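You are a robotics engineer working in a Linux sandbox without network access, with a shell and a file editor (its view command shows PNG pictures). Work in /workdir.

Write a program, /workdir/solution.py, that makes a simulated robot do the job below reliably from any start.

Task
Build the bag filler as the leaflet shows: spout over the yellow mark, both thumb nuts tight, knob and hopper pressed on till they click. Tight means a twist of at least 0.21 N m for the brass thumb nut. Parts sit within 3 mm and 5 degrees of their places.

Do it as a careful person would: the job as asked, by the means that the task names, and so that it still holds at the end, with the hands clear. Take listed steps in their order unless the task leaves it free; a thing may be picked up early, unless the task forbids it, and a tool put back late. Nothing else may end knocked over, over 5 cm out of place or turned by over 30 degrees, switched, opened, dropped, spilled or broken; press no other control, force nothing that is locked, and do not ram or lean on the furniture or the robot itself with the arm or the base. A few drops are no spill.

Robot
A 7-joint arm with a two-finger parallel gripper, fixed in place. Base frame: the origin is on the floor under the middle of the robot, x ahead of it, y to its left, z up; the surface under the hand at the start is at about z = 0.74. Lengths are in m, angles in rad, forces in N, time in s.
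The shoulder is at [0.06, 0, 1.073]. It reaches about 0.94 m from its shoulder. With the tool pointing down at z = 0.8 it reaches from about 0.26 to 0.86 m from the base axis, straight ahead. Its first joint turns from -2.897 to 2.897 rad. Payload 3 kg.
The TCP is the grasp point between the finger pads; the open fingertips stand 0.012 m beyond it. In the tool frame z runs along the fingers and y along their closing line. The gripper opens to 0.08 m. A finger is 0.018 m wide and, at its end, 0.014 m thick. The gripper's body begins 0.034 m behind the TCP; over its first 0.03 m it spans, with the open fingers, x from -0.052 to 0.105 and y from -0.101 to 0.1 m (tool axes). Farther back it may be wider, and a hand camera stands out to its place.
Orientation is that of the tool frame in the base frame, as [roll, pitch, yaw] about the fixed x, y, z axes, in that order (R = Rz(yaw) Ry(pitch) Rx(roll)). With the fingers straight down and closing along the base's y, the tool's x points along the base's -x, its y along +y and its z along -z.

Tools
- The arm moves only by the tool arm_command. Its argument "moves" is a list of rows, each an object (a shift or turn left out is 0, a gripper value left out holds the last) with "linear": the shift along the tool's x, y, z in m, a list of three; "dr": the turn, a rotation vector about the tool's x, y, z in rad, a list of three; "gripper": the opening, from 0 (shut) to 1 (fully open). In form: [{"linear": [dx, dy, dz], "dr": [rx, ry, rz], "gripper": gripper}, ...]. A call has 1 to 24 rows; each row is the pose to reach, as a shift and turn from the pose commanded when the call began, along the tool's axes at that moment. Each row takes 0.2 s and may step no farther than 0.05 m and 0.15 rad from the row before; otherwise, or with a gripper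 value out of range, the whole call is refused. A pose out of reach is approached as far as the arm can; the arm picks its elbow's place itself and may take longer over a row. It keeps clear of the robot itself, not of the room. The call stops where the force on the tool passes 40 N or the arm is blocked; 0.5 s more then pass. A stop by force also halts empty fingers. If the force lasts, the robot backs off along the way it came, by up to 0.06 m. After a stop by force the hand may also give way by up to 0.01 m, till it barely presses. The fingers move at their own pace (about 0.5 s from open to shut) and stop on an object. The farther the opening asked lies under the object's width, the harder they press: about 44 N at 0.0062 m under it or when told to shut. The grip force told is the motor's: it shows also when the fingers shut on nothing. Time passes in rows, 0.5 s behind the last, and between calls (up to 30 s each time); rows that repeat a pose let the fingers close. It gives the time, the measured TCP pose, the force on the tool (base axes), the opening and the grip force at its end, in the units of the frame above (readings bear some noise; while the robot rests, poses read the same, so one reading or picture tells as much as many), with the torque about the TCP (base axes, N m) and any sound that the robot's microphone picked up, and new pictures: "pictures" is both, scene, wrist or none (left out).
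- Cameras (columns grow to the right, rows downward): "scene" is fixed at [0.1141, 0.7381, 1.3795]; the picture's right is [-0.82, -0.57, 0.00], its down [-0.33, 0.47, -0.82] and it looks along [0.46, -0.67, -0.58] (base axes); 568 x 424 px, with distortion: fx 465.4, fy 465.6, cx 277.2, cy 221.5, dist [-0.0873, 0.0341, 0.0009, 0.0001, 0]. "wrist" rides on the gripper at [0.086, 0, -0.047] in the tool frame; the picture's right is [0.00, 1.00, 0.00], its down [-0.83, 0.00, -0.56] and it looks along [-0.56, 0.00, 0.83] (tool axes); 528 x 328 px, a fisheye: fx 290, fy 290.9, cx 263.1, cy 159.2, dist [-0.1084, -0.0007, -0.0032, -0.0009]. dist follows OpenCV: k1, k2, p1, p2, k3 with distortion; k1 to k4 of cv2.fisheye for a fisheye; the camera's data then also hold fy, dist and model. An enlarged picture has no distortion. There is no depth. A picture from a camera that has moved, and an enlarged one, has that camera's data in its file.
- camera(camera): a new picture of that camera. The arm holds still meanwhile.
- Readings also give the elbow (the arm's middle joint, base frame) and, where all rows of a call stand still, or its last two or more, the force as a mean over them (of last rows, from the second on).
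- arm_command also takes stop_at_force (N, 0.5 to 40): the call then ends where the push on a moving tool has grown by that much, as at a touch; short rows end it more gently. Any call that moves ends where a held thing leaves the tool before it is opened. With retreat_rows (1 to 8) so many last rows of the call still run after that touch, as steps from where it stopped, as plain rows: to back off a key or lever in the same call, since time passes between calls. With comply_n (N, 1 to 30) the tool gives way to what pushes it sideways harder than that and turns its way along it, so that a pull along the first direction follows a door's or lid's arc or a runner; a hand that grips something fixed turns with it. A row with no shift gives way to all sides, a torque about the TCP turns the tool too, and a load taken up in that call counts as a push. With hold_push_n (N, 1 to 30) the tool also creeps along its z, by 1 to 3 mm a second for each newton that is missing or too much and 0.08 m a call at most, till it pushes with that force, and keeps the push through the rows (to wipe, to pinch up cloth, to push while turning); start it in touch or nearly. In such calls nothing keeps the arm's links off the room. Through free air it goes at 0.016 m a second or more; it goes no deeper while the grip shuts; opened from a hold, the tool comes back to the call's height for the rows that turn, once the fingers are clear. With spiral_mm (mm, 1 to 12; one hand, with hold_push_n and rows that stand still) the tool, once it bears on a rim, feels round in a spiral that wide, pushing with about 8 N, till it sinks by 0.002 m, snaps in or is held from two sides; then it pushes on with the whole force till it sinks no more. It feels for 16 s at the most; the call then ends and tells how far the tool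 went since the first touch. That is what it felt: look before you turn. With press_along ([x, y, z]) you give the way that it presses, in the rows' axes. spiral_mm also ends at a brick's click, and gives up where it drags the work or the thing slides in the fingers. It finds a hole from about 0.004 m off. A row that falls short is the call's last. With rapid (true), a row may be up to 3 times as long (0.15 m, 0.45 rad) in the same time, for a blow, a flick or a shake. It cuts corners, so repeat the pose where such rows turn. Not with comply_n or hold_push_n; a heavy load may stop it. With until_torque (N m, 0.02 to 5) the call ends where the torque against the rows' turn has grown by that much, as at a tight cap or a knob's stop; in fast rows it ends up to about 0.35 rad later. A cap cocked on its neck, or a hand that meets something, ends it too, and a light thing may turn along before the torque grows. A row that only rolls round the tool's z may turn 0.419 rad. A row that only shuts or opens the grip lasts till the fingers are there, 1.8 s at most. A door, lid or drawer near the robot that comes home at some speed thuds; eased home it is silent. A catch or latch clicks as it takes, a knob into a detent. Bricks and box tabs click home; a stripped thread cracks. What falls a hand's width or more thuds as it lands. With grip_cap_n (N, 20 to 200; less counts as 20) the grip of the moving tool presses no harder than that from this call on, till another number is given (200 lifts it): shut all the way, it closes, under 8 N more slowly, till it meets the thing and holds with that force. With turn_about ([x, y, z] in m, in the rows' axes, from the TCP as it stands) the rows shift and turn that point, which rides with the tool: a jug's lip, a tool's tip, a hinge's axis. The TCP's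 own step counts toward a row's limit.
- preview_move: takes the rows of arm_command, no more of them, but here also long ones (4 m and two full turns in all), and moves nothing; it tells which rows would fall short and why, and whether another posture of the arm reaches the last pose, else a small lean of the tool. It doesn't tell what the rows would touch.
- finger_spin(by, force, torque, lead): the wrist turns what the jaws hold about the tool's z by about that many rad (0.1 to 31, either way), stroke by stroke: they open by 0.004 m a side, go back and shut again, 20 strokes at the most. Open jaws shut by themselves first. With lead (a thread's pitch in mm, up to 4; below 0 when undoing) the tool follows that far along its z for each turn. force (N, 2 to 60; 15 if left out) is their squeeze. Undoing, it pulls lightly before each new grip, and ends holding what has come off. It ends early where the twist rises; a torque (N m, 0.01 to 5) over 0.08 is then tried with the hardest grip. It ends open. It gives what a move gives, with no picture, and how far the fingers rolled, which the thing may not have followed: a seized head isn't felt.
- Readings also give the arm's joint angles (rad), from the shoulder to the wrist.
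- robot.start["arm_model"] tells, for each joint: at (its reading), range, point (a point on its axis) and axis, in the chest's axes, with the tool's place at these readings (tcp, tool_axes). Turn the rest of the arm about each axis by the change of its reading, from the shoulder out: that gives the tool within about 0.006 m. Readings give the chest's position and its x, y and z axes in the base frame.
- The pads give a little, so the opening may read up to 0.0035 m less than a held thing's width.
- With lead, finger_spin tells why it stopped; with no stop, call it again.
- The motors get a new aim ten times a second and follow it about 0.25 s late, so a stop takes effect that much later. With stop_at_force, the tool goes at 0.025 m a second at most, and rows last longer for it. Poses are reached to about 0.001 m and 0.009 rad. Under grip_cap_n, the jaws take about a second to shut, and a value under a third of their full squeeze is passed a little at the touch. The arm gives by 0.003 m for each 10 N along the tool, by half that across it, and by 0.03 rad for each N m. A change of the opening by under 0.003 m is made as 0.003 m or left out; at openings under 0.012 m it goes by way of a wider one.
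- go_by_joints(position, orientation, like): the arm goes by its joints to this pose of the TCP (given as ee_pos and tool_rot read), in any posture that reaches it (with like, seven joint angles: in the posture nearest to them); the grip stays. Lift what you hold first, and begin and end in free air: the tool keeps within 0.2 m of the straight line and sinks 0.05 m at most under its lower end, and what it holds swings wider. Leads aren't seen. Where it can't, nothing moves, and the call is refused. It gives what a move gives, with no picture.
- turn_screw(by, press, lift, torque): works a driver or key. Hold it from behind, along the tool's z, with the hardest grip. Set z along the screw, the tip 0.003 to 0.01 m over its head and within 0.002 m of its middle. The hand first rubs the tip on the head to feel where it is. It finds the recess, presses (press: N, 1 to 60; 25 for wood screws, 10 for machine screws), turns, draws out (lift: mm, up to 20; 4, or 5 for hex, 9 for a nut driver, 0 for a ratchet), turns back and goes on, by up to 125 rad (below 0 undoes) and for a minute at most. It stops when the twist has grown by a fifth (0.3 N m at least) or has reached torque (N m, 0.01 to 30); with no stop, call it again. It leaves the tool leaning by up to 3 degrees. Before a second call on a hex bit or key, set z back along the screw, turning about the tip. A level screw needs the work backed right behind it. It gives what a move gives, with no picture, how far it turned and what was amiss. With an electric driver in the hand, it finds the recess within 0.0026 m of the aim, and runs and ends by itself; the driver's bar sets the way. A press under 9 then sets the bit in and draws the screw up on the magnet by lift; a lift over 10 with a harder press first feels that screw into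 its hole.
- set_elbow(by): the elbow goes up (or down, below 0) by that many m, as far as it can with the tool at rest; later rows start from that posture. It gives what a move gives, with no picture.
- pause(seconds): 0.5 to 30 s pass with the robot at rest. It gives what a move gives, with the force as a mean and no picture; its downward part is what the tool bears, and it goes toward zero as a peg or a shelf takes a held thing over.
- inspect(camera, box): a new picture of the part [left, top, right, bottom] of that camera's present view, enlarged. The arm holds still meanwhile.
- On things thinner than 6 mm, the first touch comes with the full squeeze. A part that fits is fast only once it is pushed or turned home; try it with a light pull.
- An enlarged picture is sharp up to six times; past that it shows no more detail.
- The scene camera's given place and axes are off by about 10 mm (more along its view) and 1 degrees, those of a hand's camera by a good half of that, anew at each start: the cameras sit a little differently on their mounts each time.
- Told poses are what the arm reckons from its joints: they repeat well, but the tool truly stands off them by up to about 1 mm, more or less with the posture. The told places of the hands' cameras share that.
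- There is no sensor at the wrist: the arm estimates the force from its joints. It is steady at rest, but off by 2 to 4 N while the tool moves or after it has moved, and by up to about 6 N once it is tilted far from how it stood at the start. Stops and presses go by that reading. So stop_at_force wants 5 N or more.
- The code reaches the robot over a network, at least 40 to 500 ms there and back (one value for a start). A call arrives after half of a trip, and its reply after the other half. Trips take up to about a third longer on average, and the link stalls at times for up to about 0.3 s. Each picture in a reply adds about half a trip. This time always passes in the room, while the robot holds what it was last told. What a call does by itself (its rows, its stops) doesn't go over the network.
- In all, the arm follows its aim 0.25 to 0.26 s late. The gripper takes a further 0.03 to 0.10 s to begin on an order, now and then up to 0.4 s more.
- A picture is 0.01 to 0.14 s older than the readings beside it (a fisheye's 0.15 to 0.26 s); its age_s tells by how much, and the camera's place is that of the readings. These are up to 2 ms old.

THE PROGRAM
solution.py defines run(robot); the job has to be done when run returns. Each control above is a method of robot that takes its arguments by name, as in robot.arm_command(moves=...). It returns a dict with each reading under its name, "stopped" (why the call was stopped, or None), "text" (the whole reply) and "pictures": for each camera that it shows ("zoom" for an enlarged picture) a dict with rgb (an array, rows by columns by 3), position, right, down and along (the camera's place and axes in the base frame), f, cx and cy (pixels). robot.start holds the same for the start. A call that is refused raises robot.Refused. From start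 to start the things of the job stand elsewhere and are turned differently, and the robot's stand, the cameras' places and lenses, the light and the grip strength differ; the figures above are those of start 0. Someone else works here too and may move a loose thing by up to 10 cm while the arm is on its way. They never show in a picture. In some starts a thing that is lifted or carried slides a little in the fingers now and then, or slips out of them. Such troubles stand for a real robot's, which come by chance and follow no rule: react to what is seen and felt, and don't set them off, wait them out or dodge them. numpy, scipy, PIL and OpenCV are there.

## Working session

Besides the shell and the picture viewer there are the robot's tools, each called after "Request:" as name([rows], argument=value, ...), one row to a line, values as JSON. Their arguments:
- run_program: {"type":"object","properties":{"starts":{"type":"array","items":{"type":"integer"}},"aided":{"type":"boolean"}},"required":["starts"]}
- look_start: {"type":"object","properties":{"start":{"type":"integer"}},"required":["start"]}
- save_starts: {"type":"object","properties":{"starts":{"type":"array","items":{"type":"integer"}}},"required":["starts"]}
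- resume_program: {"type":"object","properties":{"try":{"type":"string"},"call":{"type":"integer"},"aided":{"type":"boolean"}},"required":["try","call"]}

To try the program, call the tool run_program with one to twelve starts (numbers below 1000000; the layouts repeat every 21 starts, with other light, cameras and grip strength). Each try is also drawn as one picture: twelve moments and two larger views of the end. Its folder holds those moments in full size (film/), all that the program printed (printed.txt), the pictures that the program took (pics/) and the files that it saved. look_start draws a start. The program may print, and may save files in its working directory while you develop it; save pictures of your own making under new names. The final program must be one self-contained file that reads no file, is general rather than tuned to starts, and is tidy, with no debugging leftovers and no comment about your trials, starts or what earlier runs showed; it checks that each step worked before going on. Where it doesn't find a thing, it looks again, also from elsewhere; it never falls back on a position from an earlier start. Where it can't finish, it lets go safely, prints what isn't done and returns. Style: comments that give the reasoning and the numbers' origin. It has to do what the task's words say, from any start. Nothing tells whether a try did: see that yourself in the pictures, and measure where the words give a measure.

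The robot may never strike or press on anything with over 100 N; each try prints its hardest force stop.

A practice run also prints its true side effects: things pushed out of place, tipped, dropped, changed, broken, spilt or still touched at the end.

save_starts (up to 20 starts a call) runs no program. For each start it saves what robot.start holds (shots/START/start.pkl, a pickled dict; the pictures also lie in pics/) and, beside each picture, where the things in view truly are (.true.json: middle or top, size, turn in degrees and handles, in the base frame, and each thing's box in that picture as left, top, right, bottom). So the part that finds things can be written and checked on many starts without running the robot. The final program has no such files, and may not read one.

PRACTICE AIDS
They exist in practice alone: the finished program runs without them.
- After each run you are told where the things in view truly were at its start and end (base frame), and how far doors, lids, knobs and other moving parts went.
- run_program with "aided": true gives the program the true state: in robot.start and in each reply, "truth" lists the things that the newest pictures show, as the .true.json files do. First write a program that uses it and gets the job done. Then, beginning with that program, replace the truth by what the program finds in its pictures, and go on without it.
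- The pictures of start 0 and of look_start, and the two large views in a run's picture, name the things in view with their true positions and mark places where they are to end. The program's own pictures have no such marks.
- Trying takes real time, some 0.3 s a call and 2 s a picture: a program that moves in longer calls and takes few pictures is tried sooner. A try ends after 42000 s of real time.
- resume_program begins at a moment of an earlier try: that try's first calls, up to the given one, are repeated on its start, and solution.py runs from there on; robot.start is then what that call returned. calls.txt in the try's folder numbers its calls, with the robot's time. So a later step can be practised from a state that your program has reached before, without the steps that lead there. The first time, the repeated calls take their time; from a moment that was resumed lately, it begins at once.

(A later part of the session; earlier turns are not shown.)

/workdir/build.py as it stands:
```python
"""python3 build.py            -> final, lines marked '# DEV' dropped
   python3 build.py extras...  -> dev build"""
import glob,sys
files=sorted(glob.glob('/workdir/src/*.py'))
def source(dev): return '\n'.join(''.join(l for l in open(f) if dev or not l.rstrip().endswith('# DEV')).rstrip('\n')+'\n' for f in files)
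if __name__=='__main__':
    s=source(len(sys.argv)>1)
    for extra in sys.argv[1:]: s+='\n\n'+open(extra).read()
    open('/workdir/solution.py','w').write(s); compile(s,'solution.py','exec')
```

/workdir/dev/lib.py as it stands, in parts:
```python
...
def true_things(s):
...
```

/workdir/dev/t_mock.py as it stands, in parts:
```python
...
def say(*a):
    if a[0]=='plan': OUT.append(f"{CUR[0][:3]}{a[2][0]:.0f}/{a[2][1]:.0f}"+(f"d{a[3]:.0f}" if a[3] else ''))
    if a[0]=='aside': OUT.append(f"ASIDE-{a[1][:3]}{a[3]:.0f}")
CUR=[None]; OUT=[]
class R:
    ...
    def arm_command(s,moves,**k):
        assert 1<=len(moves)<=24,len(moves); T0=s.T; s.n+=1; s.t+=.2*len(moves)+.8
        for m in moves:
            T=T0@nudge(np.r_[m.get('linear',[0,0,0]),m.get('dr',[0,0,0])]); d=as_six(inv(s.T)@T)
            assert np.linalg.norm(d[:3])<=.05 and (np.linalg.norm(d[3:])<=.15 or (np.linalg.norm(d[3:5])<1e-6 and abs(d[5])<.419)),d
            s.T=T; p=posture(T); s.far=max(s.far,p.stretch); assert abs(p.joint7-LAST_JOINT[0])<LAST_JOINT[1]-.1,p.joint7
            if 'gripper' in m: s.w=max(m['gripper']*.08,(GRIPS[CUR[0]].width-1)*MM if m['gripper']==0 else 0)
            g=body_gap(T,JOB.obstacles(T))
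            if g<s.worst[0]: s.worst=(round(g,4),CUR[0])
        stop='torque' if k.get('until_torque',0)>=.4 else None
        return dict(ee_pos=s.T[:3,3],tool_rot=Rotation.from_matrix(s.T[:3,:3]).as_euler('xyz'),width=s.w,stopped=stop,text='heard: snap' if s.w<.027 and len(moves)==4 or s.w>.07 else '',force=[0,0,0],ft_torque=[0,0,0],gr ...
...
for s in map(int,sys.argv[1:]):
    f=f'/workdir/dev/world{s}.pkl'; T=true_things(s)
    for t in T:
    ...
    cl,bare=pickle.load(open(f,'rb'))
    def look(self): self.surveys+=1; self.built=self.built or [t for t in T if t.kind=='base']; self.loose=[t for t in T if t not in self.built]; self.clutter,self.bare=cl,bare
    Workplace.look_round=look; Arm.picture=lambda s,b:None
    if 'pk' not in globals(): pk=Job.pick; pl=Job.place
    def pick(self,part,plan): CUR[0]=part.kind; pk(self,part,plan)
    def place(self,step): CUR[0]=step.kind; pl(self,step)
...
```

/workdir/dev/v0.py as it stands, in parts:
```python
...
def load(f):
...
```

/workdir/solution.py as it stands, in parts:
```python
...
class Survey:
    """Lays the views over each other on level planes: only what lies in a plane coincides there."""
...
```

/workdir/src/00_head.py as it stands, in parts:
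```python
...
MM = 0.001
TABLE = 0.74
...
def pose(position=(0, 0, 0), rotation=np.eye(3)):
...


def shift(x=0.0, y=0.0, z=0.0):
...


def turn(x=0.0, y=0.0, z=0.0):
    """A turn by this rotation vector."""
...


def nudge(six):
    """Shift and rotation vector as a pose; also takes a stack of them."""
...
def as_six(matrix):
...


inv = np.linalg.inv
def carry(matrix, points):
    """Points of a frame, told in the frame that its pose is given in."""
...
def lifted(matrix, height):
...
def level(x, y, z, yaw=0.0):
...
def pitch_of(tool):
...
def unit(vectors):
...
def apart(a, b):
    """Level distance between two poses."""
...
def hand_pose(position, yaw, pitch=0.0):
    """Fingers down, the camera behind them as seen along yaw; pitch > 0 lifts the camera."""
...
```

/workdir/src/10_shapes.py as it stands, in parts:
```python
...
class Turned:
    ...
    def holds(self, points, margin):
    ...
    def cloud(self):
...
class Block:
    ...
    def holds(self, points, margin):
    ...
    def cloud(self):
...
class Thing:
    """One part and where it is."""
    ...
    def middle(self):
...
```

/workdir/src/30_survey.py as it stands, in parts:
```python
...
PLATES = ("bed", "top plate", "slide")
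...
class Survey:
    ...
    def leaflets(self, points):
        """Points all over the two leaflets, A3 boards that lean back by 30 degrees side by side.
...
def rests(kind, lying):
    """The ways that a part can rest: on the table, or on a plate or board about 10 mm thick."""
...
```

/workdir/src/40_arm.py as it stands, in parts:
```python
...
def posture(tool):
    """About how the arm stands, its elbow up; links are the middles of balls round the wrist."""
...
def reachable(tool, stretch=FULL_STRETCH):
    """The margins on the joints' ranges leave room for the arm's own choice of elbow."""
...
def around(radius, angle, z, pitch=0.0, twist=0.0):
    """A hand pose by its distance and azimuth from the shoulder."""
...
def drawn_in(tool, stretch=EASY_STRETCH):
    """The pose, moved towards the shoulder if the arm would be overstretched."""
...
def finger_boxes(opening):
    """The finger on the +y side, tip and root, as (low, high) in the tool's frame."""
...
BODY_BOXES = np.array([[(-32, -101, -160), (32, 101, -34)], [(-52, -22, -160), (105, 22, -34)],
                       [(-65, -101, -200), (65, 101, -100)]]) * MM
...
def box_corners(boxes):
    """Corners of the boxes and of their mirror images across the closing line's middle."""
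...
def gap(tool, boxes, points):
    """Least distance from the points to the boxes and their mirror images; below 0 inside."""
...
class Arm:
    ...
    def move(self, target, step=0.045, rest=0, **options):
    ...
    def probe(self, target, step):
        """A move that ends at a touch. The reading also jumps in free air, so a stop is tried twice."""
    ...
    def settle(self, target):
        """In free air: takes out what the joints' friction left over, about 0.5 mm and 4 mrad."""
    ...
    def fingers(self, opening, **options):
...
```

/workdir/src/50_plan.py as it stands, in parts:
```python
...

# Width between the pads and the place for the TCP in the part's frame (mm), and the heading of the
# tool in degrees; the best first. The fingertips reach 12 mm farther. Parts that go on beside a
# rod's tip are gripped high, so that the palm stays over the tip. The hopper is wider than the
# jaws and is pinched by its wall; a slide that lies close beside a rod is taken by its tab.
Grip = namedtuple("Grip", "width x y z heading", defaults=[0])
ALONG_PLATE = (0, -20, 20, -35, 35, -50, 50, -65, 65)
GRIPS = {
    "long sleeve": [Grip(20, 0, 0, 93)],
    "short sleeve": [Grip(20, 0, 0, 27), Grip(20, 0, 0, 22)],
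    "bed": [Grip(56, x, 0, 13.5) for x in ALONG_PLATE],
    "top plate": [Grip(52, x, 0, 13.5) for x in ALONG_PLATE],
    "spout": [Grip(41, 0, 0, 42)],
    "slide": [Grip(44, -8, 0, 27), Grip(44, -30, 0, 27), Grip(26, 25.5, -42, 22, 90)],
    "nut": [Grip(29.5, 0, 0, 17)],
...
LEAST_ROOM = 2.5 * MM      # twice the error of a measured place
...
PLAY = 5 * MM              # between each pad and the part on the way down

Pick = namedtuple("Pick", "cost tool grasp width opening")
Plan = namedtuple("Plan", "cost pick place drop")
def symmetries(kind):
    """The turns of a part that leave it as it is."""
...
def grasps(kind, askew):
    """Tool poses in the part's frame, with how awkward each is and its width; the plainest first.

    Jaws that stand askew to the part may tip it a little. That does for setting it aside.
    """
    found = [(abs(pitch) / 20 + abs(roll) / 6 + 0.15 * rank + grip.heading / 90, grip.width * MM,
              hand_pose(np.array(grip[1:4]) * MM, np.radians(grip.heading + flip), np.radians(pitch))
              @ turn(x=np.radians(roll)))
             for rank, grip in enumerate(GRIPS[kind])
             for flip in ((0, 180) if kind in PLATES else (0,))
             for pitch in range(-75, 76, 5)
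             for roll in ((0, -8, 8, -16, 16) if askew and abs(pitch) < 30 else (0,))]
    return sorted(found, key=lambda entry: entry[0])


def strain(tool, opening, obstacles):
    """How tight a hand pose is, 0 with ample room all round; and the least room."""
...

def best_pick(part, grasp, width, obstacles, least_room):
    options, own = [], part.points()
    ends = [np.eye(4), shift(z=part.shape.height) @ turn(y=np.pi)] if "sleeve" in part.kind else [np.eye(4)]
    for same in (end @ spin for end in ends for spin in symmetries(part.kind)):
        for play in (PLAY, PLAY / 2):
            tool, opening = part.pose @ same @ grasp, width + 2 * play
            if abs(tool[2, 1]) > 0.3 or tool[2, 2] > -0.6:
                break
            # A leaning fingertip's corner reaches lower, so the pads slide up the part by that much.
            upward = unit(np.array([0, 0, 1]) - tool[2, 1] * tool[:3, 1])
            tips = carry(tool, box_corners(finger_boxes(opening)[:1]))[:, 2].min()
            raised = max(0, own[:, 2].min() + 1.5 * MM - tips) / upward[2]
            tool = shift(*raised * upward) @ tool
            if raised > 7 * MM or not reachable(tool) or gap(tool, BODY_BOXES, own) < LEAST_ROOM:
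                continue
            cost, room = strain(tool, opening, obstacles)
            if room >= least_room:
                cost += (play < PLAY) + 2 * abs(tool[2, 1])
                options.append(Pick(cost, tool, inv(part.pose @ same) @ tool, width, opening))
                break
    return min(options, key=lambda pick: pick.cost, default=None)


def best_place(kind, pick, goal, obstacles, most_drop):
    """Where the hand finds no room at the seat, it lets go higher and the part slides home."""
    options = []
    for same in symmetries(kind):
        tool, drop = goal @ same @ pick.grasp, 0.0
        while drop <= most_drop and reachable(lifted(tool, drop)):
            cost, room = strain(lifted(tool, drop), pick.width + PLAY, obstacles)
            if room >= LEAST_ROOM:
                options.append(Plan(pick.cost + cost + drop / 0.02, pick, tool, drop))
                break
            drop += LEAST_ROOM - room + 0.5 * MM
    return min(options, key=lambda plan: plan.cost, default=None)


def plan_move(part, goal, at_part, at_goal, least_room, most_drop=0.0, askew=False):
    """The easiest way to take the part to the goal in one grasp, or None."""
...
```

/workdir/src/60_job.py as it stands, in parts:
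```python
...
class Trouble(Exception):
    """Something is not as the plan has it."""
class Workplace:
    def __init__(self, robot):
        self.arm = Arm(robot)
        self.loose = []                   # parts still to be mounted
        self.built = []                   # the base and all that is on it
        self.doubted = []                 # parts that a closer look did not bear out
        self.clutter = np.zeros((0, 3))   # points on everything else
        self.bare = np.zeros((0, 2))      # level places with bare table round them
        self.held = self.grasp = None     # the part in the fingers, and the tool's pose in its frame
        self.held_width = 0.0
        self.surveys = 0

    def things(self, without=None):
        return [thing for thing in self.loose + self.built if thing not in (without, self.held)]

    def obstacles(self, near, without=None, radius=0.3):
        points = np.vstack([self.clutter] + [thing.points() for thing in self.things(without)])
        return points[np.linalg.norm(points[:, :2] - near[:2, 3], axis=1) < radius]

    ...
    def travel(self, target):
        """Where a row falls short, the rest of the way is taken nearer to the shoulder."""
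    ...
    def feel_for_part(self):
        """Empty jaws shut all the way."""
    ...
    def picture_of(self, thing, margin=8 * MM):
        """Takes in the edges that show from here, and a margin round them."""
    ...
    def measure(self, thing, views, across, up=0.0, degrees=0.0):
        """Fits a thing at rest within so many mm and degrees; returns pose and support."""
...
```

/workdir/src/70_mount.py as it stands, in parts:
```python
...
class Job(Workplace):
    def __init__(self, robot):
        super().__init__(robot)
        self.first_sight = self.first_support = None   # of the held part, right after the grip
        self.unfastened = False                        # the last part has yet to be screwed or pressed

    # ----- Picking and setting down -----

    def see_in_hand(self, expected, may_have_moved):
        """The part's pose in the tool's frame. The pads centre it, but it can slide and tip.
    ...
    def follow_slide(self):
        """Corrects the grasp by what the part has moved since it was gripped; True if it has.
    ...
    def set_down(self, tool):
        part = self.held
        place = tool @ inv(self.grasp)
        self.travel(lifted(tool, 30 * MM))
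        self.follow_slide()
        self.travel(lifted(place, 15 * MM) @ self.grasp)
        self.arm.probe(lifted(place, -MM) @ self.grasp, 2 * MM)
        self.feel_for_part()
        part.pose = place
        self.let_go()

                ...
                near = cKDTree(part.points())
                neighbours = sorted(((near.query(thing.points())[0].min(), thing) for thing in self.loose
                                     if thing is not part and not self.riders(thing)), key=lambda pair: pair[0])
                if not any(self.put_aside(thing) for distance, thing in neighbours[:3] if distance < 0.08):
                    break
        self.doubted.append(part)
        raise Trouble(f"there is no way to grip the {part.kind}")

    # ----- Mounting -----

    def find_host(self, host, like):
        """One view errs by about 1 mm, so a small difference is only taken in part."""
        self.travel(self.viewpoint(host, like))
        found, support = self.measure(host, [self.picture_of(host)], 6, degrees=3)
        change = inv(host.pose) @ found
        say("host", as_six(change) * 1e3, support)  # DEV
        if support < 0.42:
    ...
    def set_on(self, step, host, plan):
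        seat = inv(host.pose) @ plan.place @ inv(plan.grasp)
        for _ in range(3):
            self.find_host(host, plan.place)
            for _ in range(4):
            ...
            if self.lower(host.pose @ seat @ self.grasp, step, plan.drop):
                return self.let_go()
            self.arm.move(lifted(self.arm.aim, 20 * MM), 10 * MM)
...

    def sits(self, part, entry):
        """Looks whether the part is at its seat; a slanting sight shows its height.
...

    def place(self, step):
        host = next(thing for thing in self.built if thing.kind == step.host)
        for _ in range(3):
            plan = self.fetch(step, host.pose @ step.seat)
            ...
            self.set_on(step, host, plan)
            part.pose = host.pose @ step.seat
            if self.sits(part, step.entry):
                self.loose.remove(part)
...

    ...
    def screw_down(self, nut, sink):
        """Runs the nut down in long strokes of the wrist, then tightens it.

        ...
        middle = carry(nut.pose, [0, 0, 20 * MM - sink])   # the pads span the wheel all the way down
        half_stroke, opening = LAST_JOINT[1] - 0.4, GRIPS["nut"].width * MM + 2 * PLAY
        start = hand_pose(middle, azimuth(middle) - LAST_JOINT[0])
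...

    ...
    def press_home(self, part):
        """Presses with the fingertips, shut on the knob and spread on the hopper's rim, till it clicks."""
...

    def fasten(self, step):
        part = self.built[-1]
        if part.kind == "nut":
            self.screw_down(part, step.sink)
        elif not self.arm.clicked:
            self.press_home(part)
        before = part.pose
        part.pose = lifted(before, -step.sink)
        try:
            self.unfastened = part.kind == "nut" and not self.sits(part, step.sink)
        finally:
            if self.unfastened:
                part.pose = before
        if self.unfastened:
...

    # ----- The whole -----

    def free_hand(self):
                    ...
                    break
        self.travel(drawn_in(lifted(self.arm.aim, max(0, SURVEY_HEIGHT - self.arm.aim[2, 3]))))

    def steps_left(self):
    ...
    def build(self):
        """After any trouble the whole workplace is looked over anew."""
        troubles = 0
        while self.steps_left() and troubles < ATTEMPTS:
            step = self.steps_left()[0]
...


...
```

```bash
cd /workdir && python3 - <<'E'
p='src/50_plan.py'; s=open(p).read()
def rep(a,b):
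    global s
    assert s.count(a)==1,(s.count(a),a)
    s=s.replace(a,b)
rep('''# Width between the pads and the place for the TCP in the part's frame (mm), and the heading of the
# tool in degrees; the best first. The fingertips reach 12 mm farther. Parts that go on beside a
# rod's tip are gripped high, so that the palm stays over the tip. The hopper is wider than the
# jaws and is pinched by its wall; a slide that lies close beside a rod is taken by its tab.
Grip = namedtuple("Grip", "width x y z heading", defaults=[0])
''','''# Width between the pads, the place for the TCP in the part's frame (mm) and the tool's turn from
# fingers down (degrees); the best first. The fingertips reach 12 mm farther. Parts that go on
# beside a rod's tip are gripped high, so that the palm stays over the tip. The hopper is wider
# than the jaws and is pinched by its wall. At a pinch the slide is taken by its tab, and a lying
# sleeve by its ends.
Grip = namedtuple("Grip", "width x y z yaw roll", defaults=[0, 0])
''')
rep('Grip(20, 0, 0, 22)],','Grip(20, 0, 0, 22), Grip(27, 0, 0, 13.5, roll=90)],')
rep('Grip(26, 25.5, -42, 22, 90)]','Grip(26, 25.5, -42, 22, yaw=90)]')
rep('Pick = namedtuple("Pick", "cost tool grasp width opening")','Pick = namedtuple("Pick", "cost tool grasp width opening aside")')
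rep('''    found = [(abs(pitch) / 20 + abs(roll) / 6 + 0.15 * rank + grip.heading / 90, grip.width * MM,
              hand_pose(np.array(grip[1:4]) * MM, np.radians(grip.heading + flip), np.radians(pitch))
              @ turn(x=np.radians(roll)))
''','''    found = [(abs(pitch) / 20 + abs(roll) / 6 + 0.15 * rank + (grip.yaw + grip.roll) / 90, grip.width * MM,
              hand_pose(np.array(grip[1:4]) * MM, np.radians(grip.yaw + flip)) @ turn(x=np.radians(grip.roll))
              @ turn(y=np.radians(pitch)) @ turn(x=np.radians(roll)))
''')
old=s[s.index('def best_pick'):s.index('def best_place')]
rep(old,'''def lowest_tip(tool, opening):
    return carry(tool, box_corners(finger_boxes(opening)))[:, 2].min()


def best_pick(part, grasp, width, obstacles, least_room):
    """Where room is short the jaws open less, or come down off the middle of a plate and draw it in."""
    options, own = [], part.points()
    approaches = [(PLAY, 0), (PLAY / 2, 0)] + [(7 * MM, way * 4.5 * MM) for way in (-1, 1) if part.kind in PLATES]
    ends = [np.eye(4), shift(z=part.shape.height) @ turn(y=np.pi)] if "sleeve" in part.kind else [np.eye(4)]
    for place in (part.pose @ end @ spin for end in ends for spin in symmetries(part.kind)):
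        square = place @ grasp
        slope = square[2, 1]   # of the closing line
        if abs(slope) > 0.3 or square[2, 2] > -0.6:
            continue
        for play, aside in approaches:
            # A leaning fingertip's corner reaches lower, so the pads go higher up the part; but
            # past 7 mm the higher pad has too little of it.
            opening, upward = width + 2 * play, unit(np.array([0, 0, 1]) - slope * square[:3, 1])
            raised = max(0, own[:, 2].min() + 1.5 * MM - lowest_tip(square, opening)) / upward[2]
            closed = shift(*raised * upward) @ square
            tool = closed @ shift(y=aside)
            if raised + abs(slope) * width / 2 > 7 * MM or not reachable(tool) or gap(tool, BODY_BOXES, own) < LEAST_ROOM:
                continue
            cost, room = strain(tool, opening, obstacles)
            if room >= least_room:
                cost += 0.5 * (play != PLAY) + 2 * abs(slope)
                options.append(Pick(cost, tool, inv(place) @ closed, width, opening, aside))
                if room > 2 * LEAST_ROOM:
                    break
    return min(options, key=lambda pick: pick.cost, default=None)


''')
rep('''        tool, drop = goal @ same @ pick.grasp, 0.0
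        while drop <= most_drop and reachable(lifted(tool, drop)):
''','''        tool, drop = goal @ same @ pick.grasp, 0.0
        while drop <= most_drop and reachable(lifted(tool, drop)) and lowest_tip(tool, pick.width) > TABLE:
''')
open(p,'w').write(s)

p='src/60_job.py'; s=open(p).read()
rep('''    def things(self, without=None):
        return [thing for thing in self.loose + self.built if thing not in (without, self.held)]

    def obstacles(self, near, without=None, radius=0.3):
        points = np.vstack([self.clutter] + [thing.points() for thing in self.things(without)])
''','''    def things(self, *without):
        return [thing for thing in self.loose + self.built if thing not in (*without, self.held)]

    def obstacles(self, near, *without, radius=0.3):
        points = np.vstack([self.clutter] + [thing.points() for thing in self.things(*without)])
''')
rep('''        self.held = self.grasp = None     # the part in the fingers, and the tool's pose in its frame
        self.held_width = 0.0
''','''        self.held = self.grasp = None     # the part in the fingers, and the tool's pose in its frame
        self.held_width = 0.0             # as read when it was gripped
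''')
open(p,'w').write(s)

p='src/70_mount.py'; s=open(p).read()
rep('''        self.unfastened = False                        # the last part has yet to be screwed or pressed
''','''        self.unfastened = False                        # the last part has yet to be screwed or pressed
        self.least_room = LEAST_ROOM                   # for a pick: more after a touch, less as a last resort
''')
old=s[s.index('    def pick('):s.index('    # ----- Mounting')]
rep(old,'''    def pick(self, part, pick):
        arm = self.arm
        reach = pick.grasp @ shift(y=pick.aside)
        part.pose = pick.tool @ inv(reach)
        arm.fingers(pick.opening)
        self.travel(lifted(pick.tool, part.points()[:, 2].max() + 35 * MM - pick.tool[2, 3]))
        found, support = self.measure(part, [self.picture_of(part, 10 * MM)], 6, degrees=4)
        say("hover", (found - part.pose)[:3, 3] * 1e3, support, part.points()[:, 2].min())  # DEV
        if support < 0.5:
            self.doubted.append(part)
            raise Trouble(f"the {part.kind} is not where it was seen")
        part.pose = found
        tool = part.pose @ reach
        if arm.probe(lifted(tool, 15 * MM), 12 * MM):
            arm.settle(lifted(tool, 15 * MM))
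            arm.probe(tool, 4 * MM)
        if np.linalg.norm((arm.pose - tool)[:3, 3]) > 2.5 * MM:
            self.least_room += LEAST_ROOM
            raise Trouble(f"the fingers did not get round the {part.kind}")
        arm.fingers(0, grip_cap_n=30 if part.kind == "hopper" else 200)   # its wall is thin plastic
        say("grip", arm.width * 1e3, arm.reply["gripper_force"], arm.reply["force"], as_six(inv(tool) @ arm.pose) * 1e3)  # DEV
        if abs(arm.width - pick.width + MM) > 3.5 * MM or arm.width < 0.5 * MM:
            arm.fingers(pick.opening)
            self.doubted.append(part)
            raise Trouble(f"what the fingers felt was not the {part.kind}")
        # Where the hand stands off its aim, the part lies that much off, unless the pads centre it.
        self.grasp = pick.grasp @ nudge(as_six(inv(tool) @ arm.pose) * [1, 0, 1, 0, 1, 0])
        self.held, self.held_width = part, arm.width
        self.first_sight, self.first_support = self.see_in_hand(inv(self.grasp), False)
        say("first", as_six(self.first_sight @ self.grasp) * 1e3, self.first_support)  # DEV
        arm.move(lifted(tool, 30 * MM), 10 * MM)   # slowly off a peg (22 mm high) that it may stand on
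        self.feel_for_part()

    def let_go(self, place):
        self.arm.fingers(self.held_width + PLAY + 3 * MM)
        self.held.pose, self.held = place, None
        self.arm.move(lifted(self.arm.aim, 30 * MM), 15 * MM)

    def free_places(self, part, lying):
        """Poses on the bare table within easy reach; roomy and near ones first."""
        taken, bare = cKDTree(self.obstacles(part.pose, part, radius=2.0)[:, :2]), cKDTree(self.bare)
        places = []
        for radius, angle in itertools.product(np.arange(0.36, 0.66, 0.04), np.arange(-1.5, 1.5, 0.1)):
            for twist in (0, np.pi / 2) if part.kind in PLATES else (0,):
                place = level(*around(radius, angle, 0)[:3, 3], angle + twist) @ rests(part.kind, lying)[0]
                ground = carry(place, part.shape.cloud[::7])[:, :2]
                free = taken.query(ground)[0].min()
                if free > 25 * MM and bare.query(ground)[0].max() < 15 * MM:
                    places.append((apart(place, part.pose) - 6 * min(free, 0.11) + abs(radius - 0.5), place))
        return [place for _, place in sorted(places, key=lambda pair: pair[0])]

    def set_down(self, tool):
        place = tool @ inv(self.grasp)
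        self.travel(lifted(tool, 30 * MM))
        self.follow_slide()
        self.travel(lifted(place, 15 * MM) @ self.grasp)
        self.arm.probe(lifted(place, -MM) @ self.grasp, 2 * MM)
        self.feel_for_part()
        self.let_go(place)

    def clear_top(self, part):
        """Takes the loose things that stand on a part off it."""
        for thing in self.loose:
            if thing is not part and part.shape.holds(carry(inv(part.pose), thing.middle() * [1, 1, 0]
                                                            + [0, 0, thing.points()[:, 2].min() - 5 * MM])):
                if not self.put_aside(thing):
                    raise Trouble(f"the {thing.kind} stands on the {part.kind}")

    def put_aside(self, part, suits=lambda moved: True):
        """Takes the part to a free place that suits, upright if that can be done; False if there is no way."""
        self.clear_top(part)
        for lying in (False, True) if abs(part.pose[2, 2]) < 0.5 else (False,):
            for place in self.free_places(part, lying)[:12:4]:
                plan = plan_move(part, place, self.obstacles(part.pose, part), self.obstacles(place, part),
                                 self.least_room, askew=part.kind != "long sleeve" and part.pose[2, 2] > 0.5)
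                if not plan:
                    break
                if suits(Thing(part.kind, place)):
                    say("aside", part.kind, place[:3, 3] * 1e3, np.degrees([pitch_of(plan.pick.tool), plan.pick.tool[2, 1], pitch_of(plan.place)]), plan.cost)  # DEV
                    self.pick(part, plan.pick)
                    self.set_down(plan.place)
                    return True
        return False

    def make_room(self, part):
        """Puts aside a neighbour that keeps the hand from the part; False if that is no help."""
        def free_without(*others):
            obstacles = self.obstacles(part.pose, part, *others)
            return any(best_pick(part, grasp, width, obstacles, self.least_room)
                       for _, width, grasp in grasps(part.kind, False))

        near = cKDTree(part.points())
        distance = {thing: near.query(thing.points())[0].min() for thing in self.loose if thing is not part}
        neighbours = sorted((thing for thing in distance if distance[thing] < 0.11), key=distance.get)
        if not free_without(*neighbours):
            return False
        return any(map(self.put_aside, [thing for thing in neighbours if free_without(thing)] or neighbours))

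    def fetch(self, step, goal):
        """Takes up a part for the step. Where no one grasp will do, it is first stood elsewhere."""
        def plan_for(thing):
            return plan_move(thing, goal, self.obstacles(thing.pose, part), self.obstacles(goal, part),
                             self.least_room, step.most_drop)

        parts = [thing for thing in self.loose if thing.kind == step.kind]
        if not parts:
            raise Trouble(f"no {step.kind} is to be seen")
        # The highest first: that one stands on something, and may be in the other's way.
        part = max(parts, key=lambda thing: round(thing.middle()[2] / 0.003) - apart(thing.pose, goal))
        self.clear_top(part)
        for _ in range(5):
            plan = plan_for(part)
            if plan:
                say("plan", plan.cost, np.degrees([pitch_of(plan.pick.tool), pitch_of(plan.place)]), plan.drop * 1e3, posture(plan.pick.tool).stretch * 1e3, plan.pick.grasp[:3, 3] * 1e3, plan.pick.aside * 1e3)  # DEV
                self.pick(part, plan.pick)
                return plan
            if not (self.put_aside(part, plan_for) or self.make_room(part)):
                break
        self.doubted.append(part)
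        self.least_room = MM
        raise Trouble(f"there is no way to grip the {part.kind}")

''')
rep('''        seat = inv(host.pose) @ plan.place @ inv(plan.grasp)
''','''        seat = inv(host.pose) @ plan.place @ inv(plan.pick.grasp)
''')
rep("return self.let_go()","return self.let_go(host.pose @ step.seat)")
rep('''    def place(self, step):
        host = next(thing for thing in self.built if thing.kind == step.host)
''','''    def host_of(self, step):
        return next(thing for thing in self.built if thing.kind == step.host)

    def place(self, step):
        host = self.host_of(step)
''')
rep('''            part.pose = host.pose @ step.seat
            if self.sits''','''            if self.sits''')
rep('GRIPS["nut"].width * MM','GRIPS["nut"][0].width * MM')
old=s[s.index('    def fasten('):s.index('    # ----- The whole')]
rep(old,'''    def fasten(self, step):
        part = self.built[-1]
        part.pose = self.host_of(step).pose @ step.seat
        if part.kind == "nut":
            self.screw_down(part, step.sink)
        elif not self.arm.clicked:
            self.press_home(part)
        part.pose = lifted(part.pose, -step.sink)
        if part.kind == "nut" and not self.sits(part, step.sink):
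            raise Trouble("the nut has stuck before its seat")
        self.unfastened = False

''')
old=s[s.index('            part = self.held\n            self.arm.move(lifted(self.arm.aim, 20'):s.index('        self.travel(drawn_in(lifted(self.arm.aim, max(0')]
rep(old,'''            part, pick = self.held, Pick(0, self.arm.aim, self.grasp, self.held_width, 0, 0)
            self.arm.move(lifted(self.arm.aim, 20 * MM), 10 * MM)
            for place in self.free_places(part, False)[:8] + self.free_places(part, True)[:8]:
                plan = best_place(part.kind, pick, place, self.obstacles(place), 0)
                if plan:
                    self.travel(lifted(plan.place, 40 * MM))
                    self.arm.probe(lifted(plan.place, -MM), 3 * MM)
                    self.let_go(place)
                    break
''')
rep("                troubles = 0\n            except","                troubles, self.least_room = 0, LEAST_ROOM\n            except")
open(p,'w').write(s)

p='dev/t_mock.py'; s=open(p).read()
rep('''OUT.append(f"{CUR[0][:3]}{a[2][0]:.0f}/{a[2][1]:.0f}"+(f"d{a[3]:.0f}" if a[3] else ''))''','''OUT.append(f"{JOB.steps_left()[0].kind[:3]}{a[2][0]+.01:.0f}/{a[2][1]+.01:.0f}"+(f"d{a[3]:.0f}" if a[3] else '')+(f"(c{a[1]:.1f} {np.round(a[5])} a{a[6]:.0f})" if a[1]>2.9 or a[6] else ''))''')
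rep('''OUT.append(f"ASIDE-{a[1][:3]}{a[3]:.0f}")''','''OUT.append(f"ASIDE-{a[1][:3]}{np.round(a[3])}")''')
rep("(GRIPS[CUR[0]].width-1)*MM if","CUR[1]-MM if")
rep("CUR=[None]","CUR=[None,0]")
old=s[s.index("    f=f'/workdir/dev/world"):s.index("    def look(")]
rep(old,'''    w=pickle.load(open(f'/workdir/dev/w{s}.pkl','rb')); T=[Thing(*t) for t in w['things']]; cl,bare=w['clutter'],w['bare']
    if sum(t.kind=='long sleeve' for t in T)<2 or s==12: T=[t for t in T if t.kind!='long sleeve']+[t for t in true_things(s) if t.kind=='long sleeve']
''')
rep("def pick(self,part,plan): CUR[0]=part.kind;","def pick(self,part,plan): CUR[:]=part.kind,plan.width;")
open(p,'w').write(s)
E
cd dev; (python3 t_mock.py 4 10 0 3 5 8 > a.txt 2>&1 &  python3 t_mock.py 14 18 12 13 15 17 > b.txt 2>&1; wait); cat a.txt b.txt
```

```text
4 lon0/0d36(c3.1 [-0.  0. 93.] a0) lon0/0d36(c3.1 [ 0.  0. 93.] a0) bed20/20(c3.8 [20.  0. 16.] a0) spo-5/-5d20 sho-5/-5 sho-10/-10 ASIDE-hop[-0. -0. -0.] sli-5/-5 top0/0 nut0/0 nut-5/-5 kno0/0 hop0/0 lid0/0 | left 0 calls 266 sim 625 gap 0.0028 bed far 0.671 cpu 80 MB 103
10 lon0/0d36(c3.1 [ 0. -0. 93.] a0) lon0/0d36(c3.1 [-0.  0. 93.] a0) bed0/0 spo-5/-5d20 sho-5/-5 ASIDE-top[10. -0. 10.] ASIDE-sho[30. -0. 30.] sho15/-75(c4.0 [-6. -0. 22.] a0) sli5/5 top0/0 nut-5/-5 nut-5/-5 kno0/0 hop0/0 lid0/0 | left 0 calls 280 sim 654 gap 0.003 long sleeve far 0.704 cpu 73 MB 104
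0 lon0/0d36(c3.1 [-0.  0. 93.] a0) lon0/0d36(c3.1 [ 0.  0. 93.] a0) bed20/20(c3.6 [-20.   0.  16.] a0) spo-5/-5d20 sho30/30 sho-10/-10 sli15/15 top0/0 nut-10/-10 nut0/0 kno-5/-5 hop0/0 lid0/0 | left 0 calls 249 sim 588 gap 0.0028 bed far 0.711 cpu 58 MB 104
3 lon0/0d36(c3.1 [ 0. -0. 93.] a0) lon0/0d36(c3.1 [ 0.  0. 93.] a0) bed0/0 spo-5/-5d20 sho0/0 sho0/0 sli0/0 top0/0 nut-10/-10 nut0/0 kno0/0 hop0/0 lid0/0 | left 0 calls 254 sim 598 gap 0.003 long sleeve far 0.694 cpu 45 MB 104
5 lon0/0d36(c3.1 [ 0.  0. 93.] a0) lon0/0d36(c3.1 [-0.  0. 93.] a0) bed10/10d25(c4.5 [65.  0. 15.] a0) spo-5/-5d20 sho0/0 sho-15/75(c4.3 [ 5.  0. 22.] a0) sli0/0 top0/0 nut-10/-10 nut-5/-5 kno-15/-15 hop0/0 lid0/0 | left 0 calls 255 sim 602 gap 0.0026 bed far 0.713 cpu 56 MB 104
8 lon0/0d36(c3.1 [-0.  0. 93.] a0) lon0/0d36(c3.1 [ 0.  0. 93.] a0) bed0/0 spo-5/-5d20 sho-5/-5 sho0/0 sli15/15 top0/0 nut0/0 nut0/0 kno0/0 hop0/0 lid0/0 | left 0 calls 252 sim 591 gap 0.003 long sleeve far 0.673 cpu 57 MB 104
14 lon-10/-10d36(c3.9 [ 0. -0. 93.] a0) lon-5/-5d36(c3.7 [-0. -0. 93.] a0) bed-5/-5(c3.0 [20.  0. 14.] a0) spo-5/-5d20 sho0/0 sho0/0 sli0/0 top0/0 nut-10/-10 nut0/0 kno-10/-10 hop-10/-10 lid0/0 | left 0 calls 254 sim 594 gap 0.0025 bed far 0.712 cpu 58 MB 102
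18 lon-5/-5d36(c3.5 [ 0.  0. 93.] a0) lon0/0d36(c3.1 [-0.  0. 93.] a0) bed-15/-15 spo-5/-5d20 sho0/0 sho0/0 sli-5/-5 top0/0 nut0/0 ASIDE-nut[-15.   8. -15.] nut0/0 kno0/0 hop0/0 lid0/0 | left 0 calls 263 sim 608 gap 0.0016 bed far 0.71 cpu 54 MB 103
12 lon-20/-20d35(c4.3 [-0. -0. 93.] a0) lon0/0d36(c3.1 [ 0.  0. 93.] a0) bed5/5 spo-5/-5d20 sho-30/-30 sho-10/-10 sli10/10 top0/0 nut-5/-5 nut-5/-5 kno-5/-5 hop0/0 lid0/0 | left 0 calls 247 sim 580 gap 0.003 long sleeve far 0.713 cpu 53 MB 104
13 lon0/0d36(c3.1 [ 0.  0. 93.] a0) lon0/0d36(c3.2 [ 0.  0. 93.] a0) bed0/0 spo10/10d21(c2.9 [ 0.  0. 42.] a0) sho-10/-10 sho25/25 sli0/0 top0/0 nut-10/-10 nut0/0 kno0/0 hop0/0 lid0/0 | left 0 calls 254 sim 592 gap 0.003 long sleeve far 0.708 cpu 38 MB 104
15 lon0/0d36(c3.2 [ 0. -0. 93.] a0) lon-10/-10d36(c3.9 [-0. -0. 93.] a0) bed-10/-10 spo5/5d20 sho0/0 sho5/5 sli5/5 top0/0 nut0/0 nut0/0 kno0/0 hop0/0 lid0/0 | left 0 calls 248 sim 585 gap 0.0029 long sleeve far 0.707 cpu 44 MB 104
17 lon0/0d36(c3.1 [-0.  0. 93.] a0) lon0/0d36(c3.1 [ 0.  0. 93.] a0) bed0/0 spo5/5d20 sho0/0 sho0/0 sli0/0 top0/0 nut0/0 nut0/0 kno0/0 hop0/0 lid0/0 | left 0 calls 252 sim 591 gap 0.003 long sleeve far 0.691 cpu 42 MB 105
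```

```bash
cd /workdir
python3 build.py dev/debug.py && python3 -c "
import ast;ast.parse(open('solution.py').read());print('ok')" && cp -r src /workdir/dev/src_b1
```

```text
ok
```

Request:
run_program(starts=[25,26,31,35,39,33,24,28,37,27,22,23])

```text
start 25: the program ran to its end; ended at 654 s after 336 calls; force stops 0; side effects: none; picture: runs/014_start25/film.png
truly, at the start (base frame, m): filler base middle [0.575, 0.155, 0.827], turned -90.0 degrees; long sleeve middle [0.76, 0.241, 0.795], turned 88.0 degrees; short sleeve middle [0.664, 0.2, 0.753], turned 109.0 degrees; long sleeve middle [0.753, 0.061, 0.795], turned 88.0 degrees; short sleeve middle [0.671, 0.26, 0.753], turned 15.0 degrees; white slide bed middle [0.598, 0.343, 0.748], turned -4.0 degrees; steel spout middle [0.684, -0.205, 0.76], turned -21.0 degrees; green portion slide middle [0.605, -0.028, 0.756], turned -3.0 degrees; grey top plate middle [0.649, 0.45, 0.745], turned 2.0 degrees; green hopper lid middle [0.41, -0.109, 0.756], turned -105.0 degrees; brass thumb nut middle [0.689, 0.059, 0.748], turned -34.0 degrees; brass thumb nut middle [0.418, 0.144, 0.748], turned -100.0 degrees; red slide knob middle [0.74, -0.183, 0.756], turned 180.0 degrees; hopper middle [0.742, -0.059, 0.779], turned 88.0 degrees; peg board middle [0.756, 0.151, 0.755], turned -92.0 degrees
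truly, at the end (base frame, m): filler base middle [0.575, 0.155, 0.827], turned -90.0 degrees; long sleeve middle [0.575, 0.255, 0.801], turned 114.0 degrees; short sleeve middle [0.664, 0.2, 0.753], turned 109.0 degrees; long sleeve middle [0.575, 0.055, 0.801], turned 64.0 degrees; short sleeve middle [0.646, 0.235, 0.753], turned 23.0 degrees; white slide bed middle [0.574, 0.155, 0.857], turned -90.0 degrees; steel spout middle [0.574, 0.196, 0.837], turned -1.0 degrees; green portion slide middle [0.605, -0.028, 0.756], turned -3.0 degrees; grey top plate middle [0.649, 0.45, 0.745], turned 2.0 degrees; green hopper lid middle [0.41, -0.109, 0.756], turned -105.0 degrees; brass thumb nut middle [0.689, 0.059, 0.748], turned -34.0 degrees; brass thumb nut middle [0.418, 0.144, 0.748], turned -100.0 degrees; red slide knob middle [0.74, -0.183, 0.756], turned 180.0 degrees; hopper middle [0.742, -0.059, 0.779], turned 88.0 degrees
2 -0.6 0.1 -0.0 0.5 0.0] 0.755 #32
     > 171 arm_command heard: thud | stopped in row 9: the held thing left the tool; the commanded pose is now the measured one
Trouble with the short sleeve: the short sleeve slipped out of the fingers.
SURVEY call 208 sim 374 cpu 120 real 1263 [-3.9 0.7 -8.5 -3.8 -4.5 -11.2] top[649.8 449 745] sli[605.3 -28.4 756] hop[741.7 -59.5 779] lid[410.2 -108.9 756] nut[417.9 143.9 748] nut[689.3 58.4 748] kno[739.8 -184.3 755.9] sho[664.8 199.7 753.5] sho[860.8 -424.8 761.5] bas[575.4 155.6 828] lon[575.9 255.6 801.5] lon[574.8 55.6 801.5] bed[575.6 155.4 857] spo[575.8 195.4 838.3]
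SHORT SLEEVE call 208 sim 374 cpu 120 real 1263
Trouble with the short sleeve: there is no way to grip the short sleeve.
SURVEY call 244 sim 449 cpu 149 real 1580 [-3.9 0.7 -8.5 -3.8 -4.5 -11.2] top[650.4 449.9 745] sli[605.7 -28.1 756] hop[742.5 -59.6 779] lid[410.2 -108.7 756] nut[418.2 143.7 748] nut[689.6 58.7 748] kno[740.1 -184.1 755.9] sho[913.6 -472.7 753.5] sho[936.8 -498 758] bas[575.4 155.6 828] lon[575.9 255.6 801.5] lon[574.8 55.6 801.5] bed[575.6 155.4 857] spo[575.8 195.4 838.3]
SHORT SLEEVE call 244 sim 449 cpu 149 real 1580
Trouble with the short sleeve: there is no way to grip the short sleeve.
SURVEY call 284 sim 526 cpu 179 real 1853 [-3.9 0.7 -8.5 -3.8 -4.5 -11.2] top[650.1 449.3 745] sli[605.6 -27.9 756] hop[741.9 -59.8 779] lid[410 -108.6 756] nut[690 58.3 748] nut[417.7 143.8 748] kno[740.8 -184.1 755.9] sho[664.8 199.6 753.5] bas[575.4 155.6 828] lon[575.9 255.6 801.5] lon[574.8 55.6 801.5] bed[575.6 155.4 857] spo[575.8 195.4 838.3]
SHORT SLEEVE call 284 sim 526 cpu 179 real 1853
   plan 1.32 [-10.0 -10.0] 0 591 [0.0 0.0 27.0] 0 #32
   hover [-0.3 0.7 -0.0] 0.742 0.74 #33
     > 293 arm_command stopped in row 4: FORCE
     > 294 arm_command stopped in row 3: FORCE
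Trouble with the short sleeve: the fingers did not get round the short sleeve.
SURVEY call 335 sim 630 cpu 213 real 2144 [-3.9 0.7 -8.5 -3.8 -4.5 -11.2] top[649.9 449.4 745] sli[605.3 -28.6 756] hop[741.7 -59.7 779] lid[409.6 -108.7 756] nut[417.9 143.6 748] nut[689.6 58.3 748] kno[741 -184 755.9] sho[925.5 -669.2 750] sho[617.5 -694.3 750] bas[575.4 155.6 828] lon[575.9 255.6 801.5] lon[574.8 55.6 801.5] bed[575.6 155.4 857] spo[575.8 195.4 838.3]
SHORT SLEEVE call 335 sim 630 cpu 213 real 2144
Trouble with the short sleeve: there is no way to grip the short sleeve.
Not done: short sleeve, short sleeve, slide, top plate, nut, nut, knob, hopper, lid.
END real 2172

start 26: the program ran to its end; ended at 907 s after 476 calls; force stops 0; side effects: none; picture: runs/014_start26/film.png
truly, at the start (base frame, m): filler base middle [0.573, 0.205, 0.827], turned -89.0 degrees; long sleeve middle [0.745, 0.289, 0.795], turned 89.0 degrees; short sleeve middle [0.58, 0.468, 0.749], turned 149.0 degrees; long sleeve middle [0.743, 0.109, 0.795], turned 89.0 degrees; short sleeve middle [0.762, 0.374, 0.753], turned 36.0 degrees; white slide bed middle [0.581, 0.381, 0.748], turned -1.0 degrees; steel spout middle [0.739, -0.014, 0.76], turned -9.0 degrees; green portion slide middle [0.616, -0.034, 0.756], turned 9.0 degrees; grey top plate middle [0.574, 0.517, 0.745], turned -17.0 degrees; green hopper lid middle [0.403, -0.014, 0.756], turned 79.0 degrees; brass thumb nut middle [0.682, 0.092, 0.748], turned -18.0 degrees; brass thumb nut middle [0.668, 0.263, 0.748], turned 110.0 degrees; red slide knob middle [0.468, 0.148, 0.756], turned -1.0 degrees; hopper middle [0.762, -0.164, 0.779], turned -160.0 degrees; peg board middle [0.744, 0.199,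 0.755], turned -91.0 degrees
truly, at the end (base frame, m): filler base middle [0.572, 0.204, 0.827], turned -89.0 degrees; long sleeve middle [0.571, 0.304, 0.801], turned 100.0 degrees; long sleeve middle [0.573, 0.104, 0.801], turned 89.0 degrees; short sleeve middle [0.571, 0.304, 0.872], turned 90.0 degrees; white slide bed middle [0.572, 0.204, 0.857], turned -89.0 degrees; steel spout middle [0.571, 0.244, 0.837], turned -29.0 degrees; green portion slide middle [0.556, 0.205, 0.875], turned -89.0 degrees; grey top plate middle [0.572, 0.205, 0.891], turned -89.0 degrees; green hopper lid middle [0.572, 0.204, 0.973], turned 97.0 degrees; brass thumb nut middle [0.574, 0.104, 0.904], turned -148.0 degrees; brass thumb nut middle [0.571, 0.304, 0.904], turned -6.0 degrees; red slide knob middle [0.529, 0.178, 0.893], turned -17.0 degrees; hopper middle [0.572, 0.205, 0.925], turned -113.0 degrees; peg board middle [0.744, 0.199, 0.755], turned -91.0 degrees; leaflet middle [0.9, 0.201, 0.873], turned -90.0 degrees
rque grew by the amount asked; the commanded pose is now the measured one
   stroke 8 [-0.7 0.2 0.2] 28.6 [-0.4 -0.9 1.2] 0.18 #73
     > 372 arm_command stopped in row 5: the torque grew by the amount asked; the commanded pose is now the measured one
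     > 375 arm_command stopped in row 7: the torque grew by the amount asked; the commanded pose is now the measured one
   check [0.6 -0.6 -0.0 -0.0 -0.0 -0.0] 0.768 #74
KNOB call 379 sim 745 cpu 118 real 3376
   plan 0.841 [-15.0 -15.0] 0 324 [0.0 0.0 23.0] 0 #74
   hover [1.0 0.5 0.0] 0.667 0.74 #75
   grip 25.1 44.2 [-0.3 -0.9 1.3] [-0.7 -0.1 -0.8 4.9 -3.2 5.0] #75
   first [0.5 0.5 0.0 -0.0 -0.0 0.0] 0.605 #76
   host [0.3 -1.7 -0.0 0.0 0.0 12.3] 0.518 #77
   slide [-0.1 0.1 -1.1 0.0 0.2 -0.0] 0.639 False #80
   down [0.1 -1.1 -1.0] [-0.4 -0.8 4.7] #80
   check [0.2 -0.9 0.0 -0.0 -0.0 -0.0] 0.855 #81
   press [0.4 0.6 -1.2] [-3.4 -1.9 13.2] #81
     > 412 arm_command heard: snap
   press [0.5 0.8 -2.3] [-5.4 -2.5 17.9] #81
HOPPER call 413 sim 797 cpu 123 real 3490
   plan 0.00035 [-0.0 0.0] 0 606 [0.0 43.5 73.0] 0 #81
   hover [-0.5 0.6 -0.0] 0.959 0.74 #82
   grip 4.5 26.9 [0.1 -0.3 0.4] [0.2 -0.4 0.2 5.6 -7.0 -2.0] #82
   first [-1.0 0.9 0.7 -0.0 -0.4 -0.0] 0.945 #83
   host [0.2 -0.6 -0.0 0.0 -0.0 5.0] 0.984 #84
   slide [-0.2 -0.3 0.3 -0.0 0.4 -0.0] 0.884 False #87
   down [0.5 0.4 0.3] [0.0 0.0 0.1] #87
   check [1.4 -1.3 -0.0 -0.0 0.0 0.0] 0.445 #88
   check [0.1 0.6 -0.0 0.0 0.0 0.0] 0.476 #89
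   caught [0.0 -0.7 -1.4 -0.6 -0.1 0.0] 0.947 #90
   press [0.4 0.7 -1.3] [-0.7 -0.1 9.9] #90
   press [0.8 1.2 -1.6] [-2.2 -0.6 18.1] #90
     > 448 arm_command heard: snap
   press [0.6 0.9 -2.5] [-4.9 -2.4 25.0] #90
LID call 449 sim 858 cpu 128 real 3626
   plan 0.000246 [0.0 0.0] 0 274 [0.0 0.0 27.0] 0 #90
   hover [-0.2 0.5 0.0] 0.849 0.74 #91
   grip 22.7 43.7 [0.4 0.1 1.2] [0.6 -1.0 -0.3 -3.6 4.0 3.8] #91
   first [0.3 0.2 -0.1 0.0 -0.1 -0.0] 0.775 #92
   host [-0.7 -0.5 -0.0 -0.0 0.0 0.0] 0.596 #93
   slide [-0.2 -0.1 -0.3 -0.0 0.5 0.0] 0.686 False #96
     > 469 arm_command stopped in row 8: FORCE
     > 470 arm_command stopped in row 4: FORCE
     > 471 arm_command the tool went since the first touch: [0.0004, -0.0008, -0.0038] | stopped in row 3: it sank and bears again, or is held from two sides; the commanded pose is now the measured one
   spiral [0.0 -0.8 -1.6] #96
   down [0.0 -0.8 -1.6] [0.5 0.5 1.0] #96
   check [2.0 -0.5 -0.0 -0.0 -0.0 0.0] 0.582 #97
The bag filler is built.
END real 3777

start 31: the program ran to its end; ended at 565 s after 294 calls; force stops 0; side effects: none; picture: runs/014_start31/film.png
truly, at the start (base frame, m): filler base middle [0.575, 0.205, 0.827], turned -90.0 degrees; long sleeve middle [0.761, 0.249, 0.795], turned 89.0 degrees; short sleeve middle [0.759, 0.466, 0.749], turned -173.0 degrees; long sleeve middle [0.758, 0.069, 0.795], turned 89.0 degrees; short sleeve middle [0.473, 0.136, 0.753], turned 154.0 degrees; white slide bed middle [0.585, 0.432, 0.748], turned 0.0 degrees; steel spout middle [0.655, 0.025, 0.76], turned 90.0 degrees; green portion slide middle [0.529, -0.026, 0.756], turned 4.0 degrees; grey top plate middle [0.698, 0.517, 0.745], turned -4.0 degrees; green hopper lid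 middle [0.494, -0.183, 0.756], turned 129.0 degrees; brass thumb nut middle [0.699, 0.279, 0.748], turned -103.0 degrees; brass thumb nut middle [0.667, 0.134, 0.748], turned 156.0 degrees; red slide knob middle [0.681, -0.147, 0.756], turned -102.0 degrees; hopper middle [0.79, -0.119, 0.779], turned -176.0 degrees; peg board middle [0.759, 0.159, 0.755], turned -91.0 degrees
truly, at the end (base frame, m): filler base middle [0.575, 0.205, 0.827], turned -90.0 degrees; long sleeve middle [0.574, 0.305, 0.801], turned 97.0 degrees; short sleeve middle [0.759, 0.466, 0.749], turned -173.0 degrees; long sleeve middle [0.575, 0.106, 0.801], turned 104.0 degrees; short sleeve middle [0.575, 0.305, 0.873], turned -132.0 degrees; white slide bed middle [0.575, 0.206, 0.857], turned -90.0 degrees; steel spout middle [0.575, 0.245, 0.838], turned 45.0 degrees; green portion slide middle [0.529, -0.026, 0.756], turned 4.0 degrees; grey top plate middle [0.342, 0.439, 0.745], turned -123.0 degrees; green hopper lid middle [0.494, -0.183, 0.756], turned 129.0 degrees; brass thumb nut middle [0.699, 0.279, 0.748], turned -103.0 degrees; brass thumb nut middle [0.667, 0.134, 0.748], turned 156.0 degrees; red slide knob middle [0.681, -0.147, 0.756], turned -102.0 degrees; hopper middle [0.79, -0.119, 0.779], turned -176.0 degrees; peg board middle [0.759, 0.159, 0.755], turned -91.0 degrees
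.7] 1 #43
   slide [-1.0 0.5 -0.4 -0.0 -1.5 -0.9] 1 True #46
   aside short sleeve [379.0 218.2 750.0] [30.0 -0.0 30.0] 1.47 #46
   hover [1.1 -0.2 -0.0] 0.407 0.74 #47
Trouble with the short sleeve: the short sleeve is not where it was seen.
     > 276 arm_command out of reach, approached as far as the arm can: row 5 (row 5: joint 1 at its end (1 is at the shoulder); short by 0.016 m and 0.017 rad)
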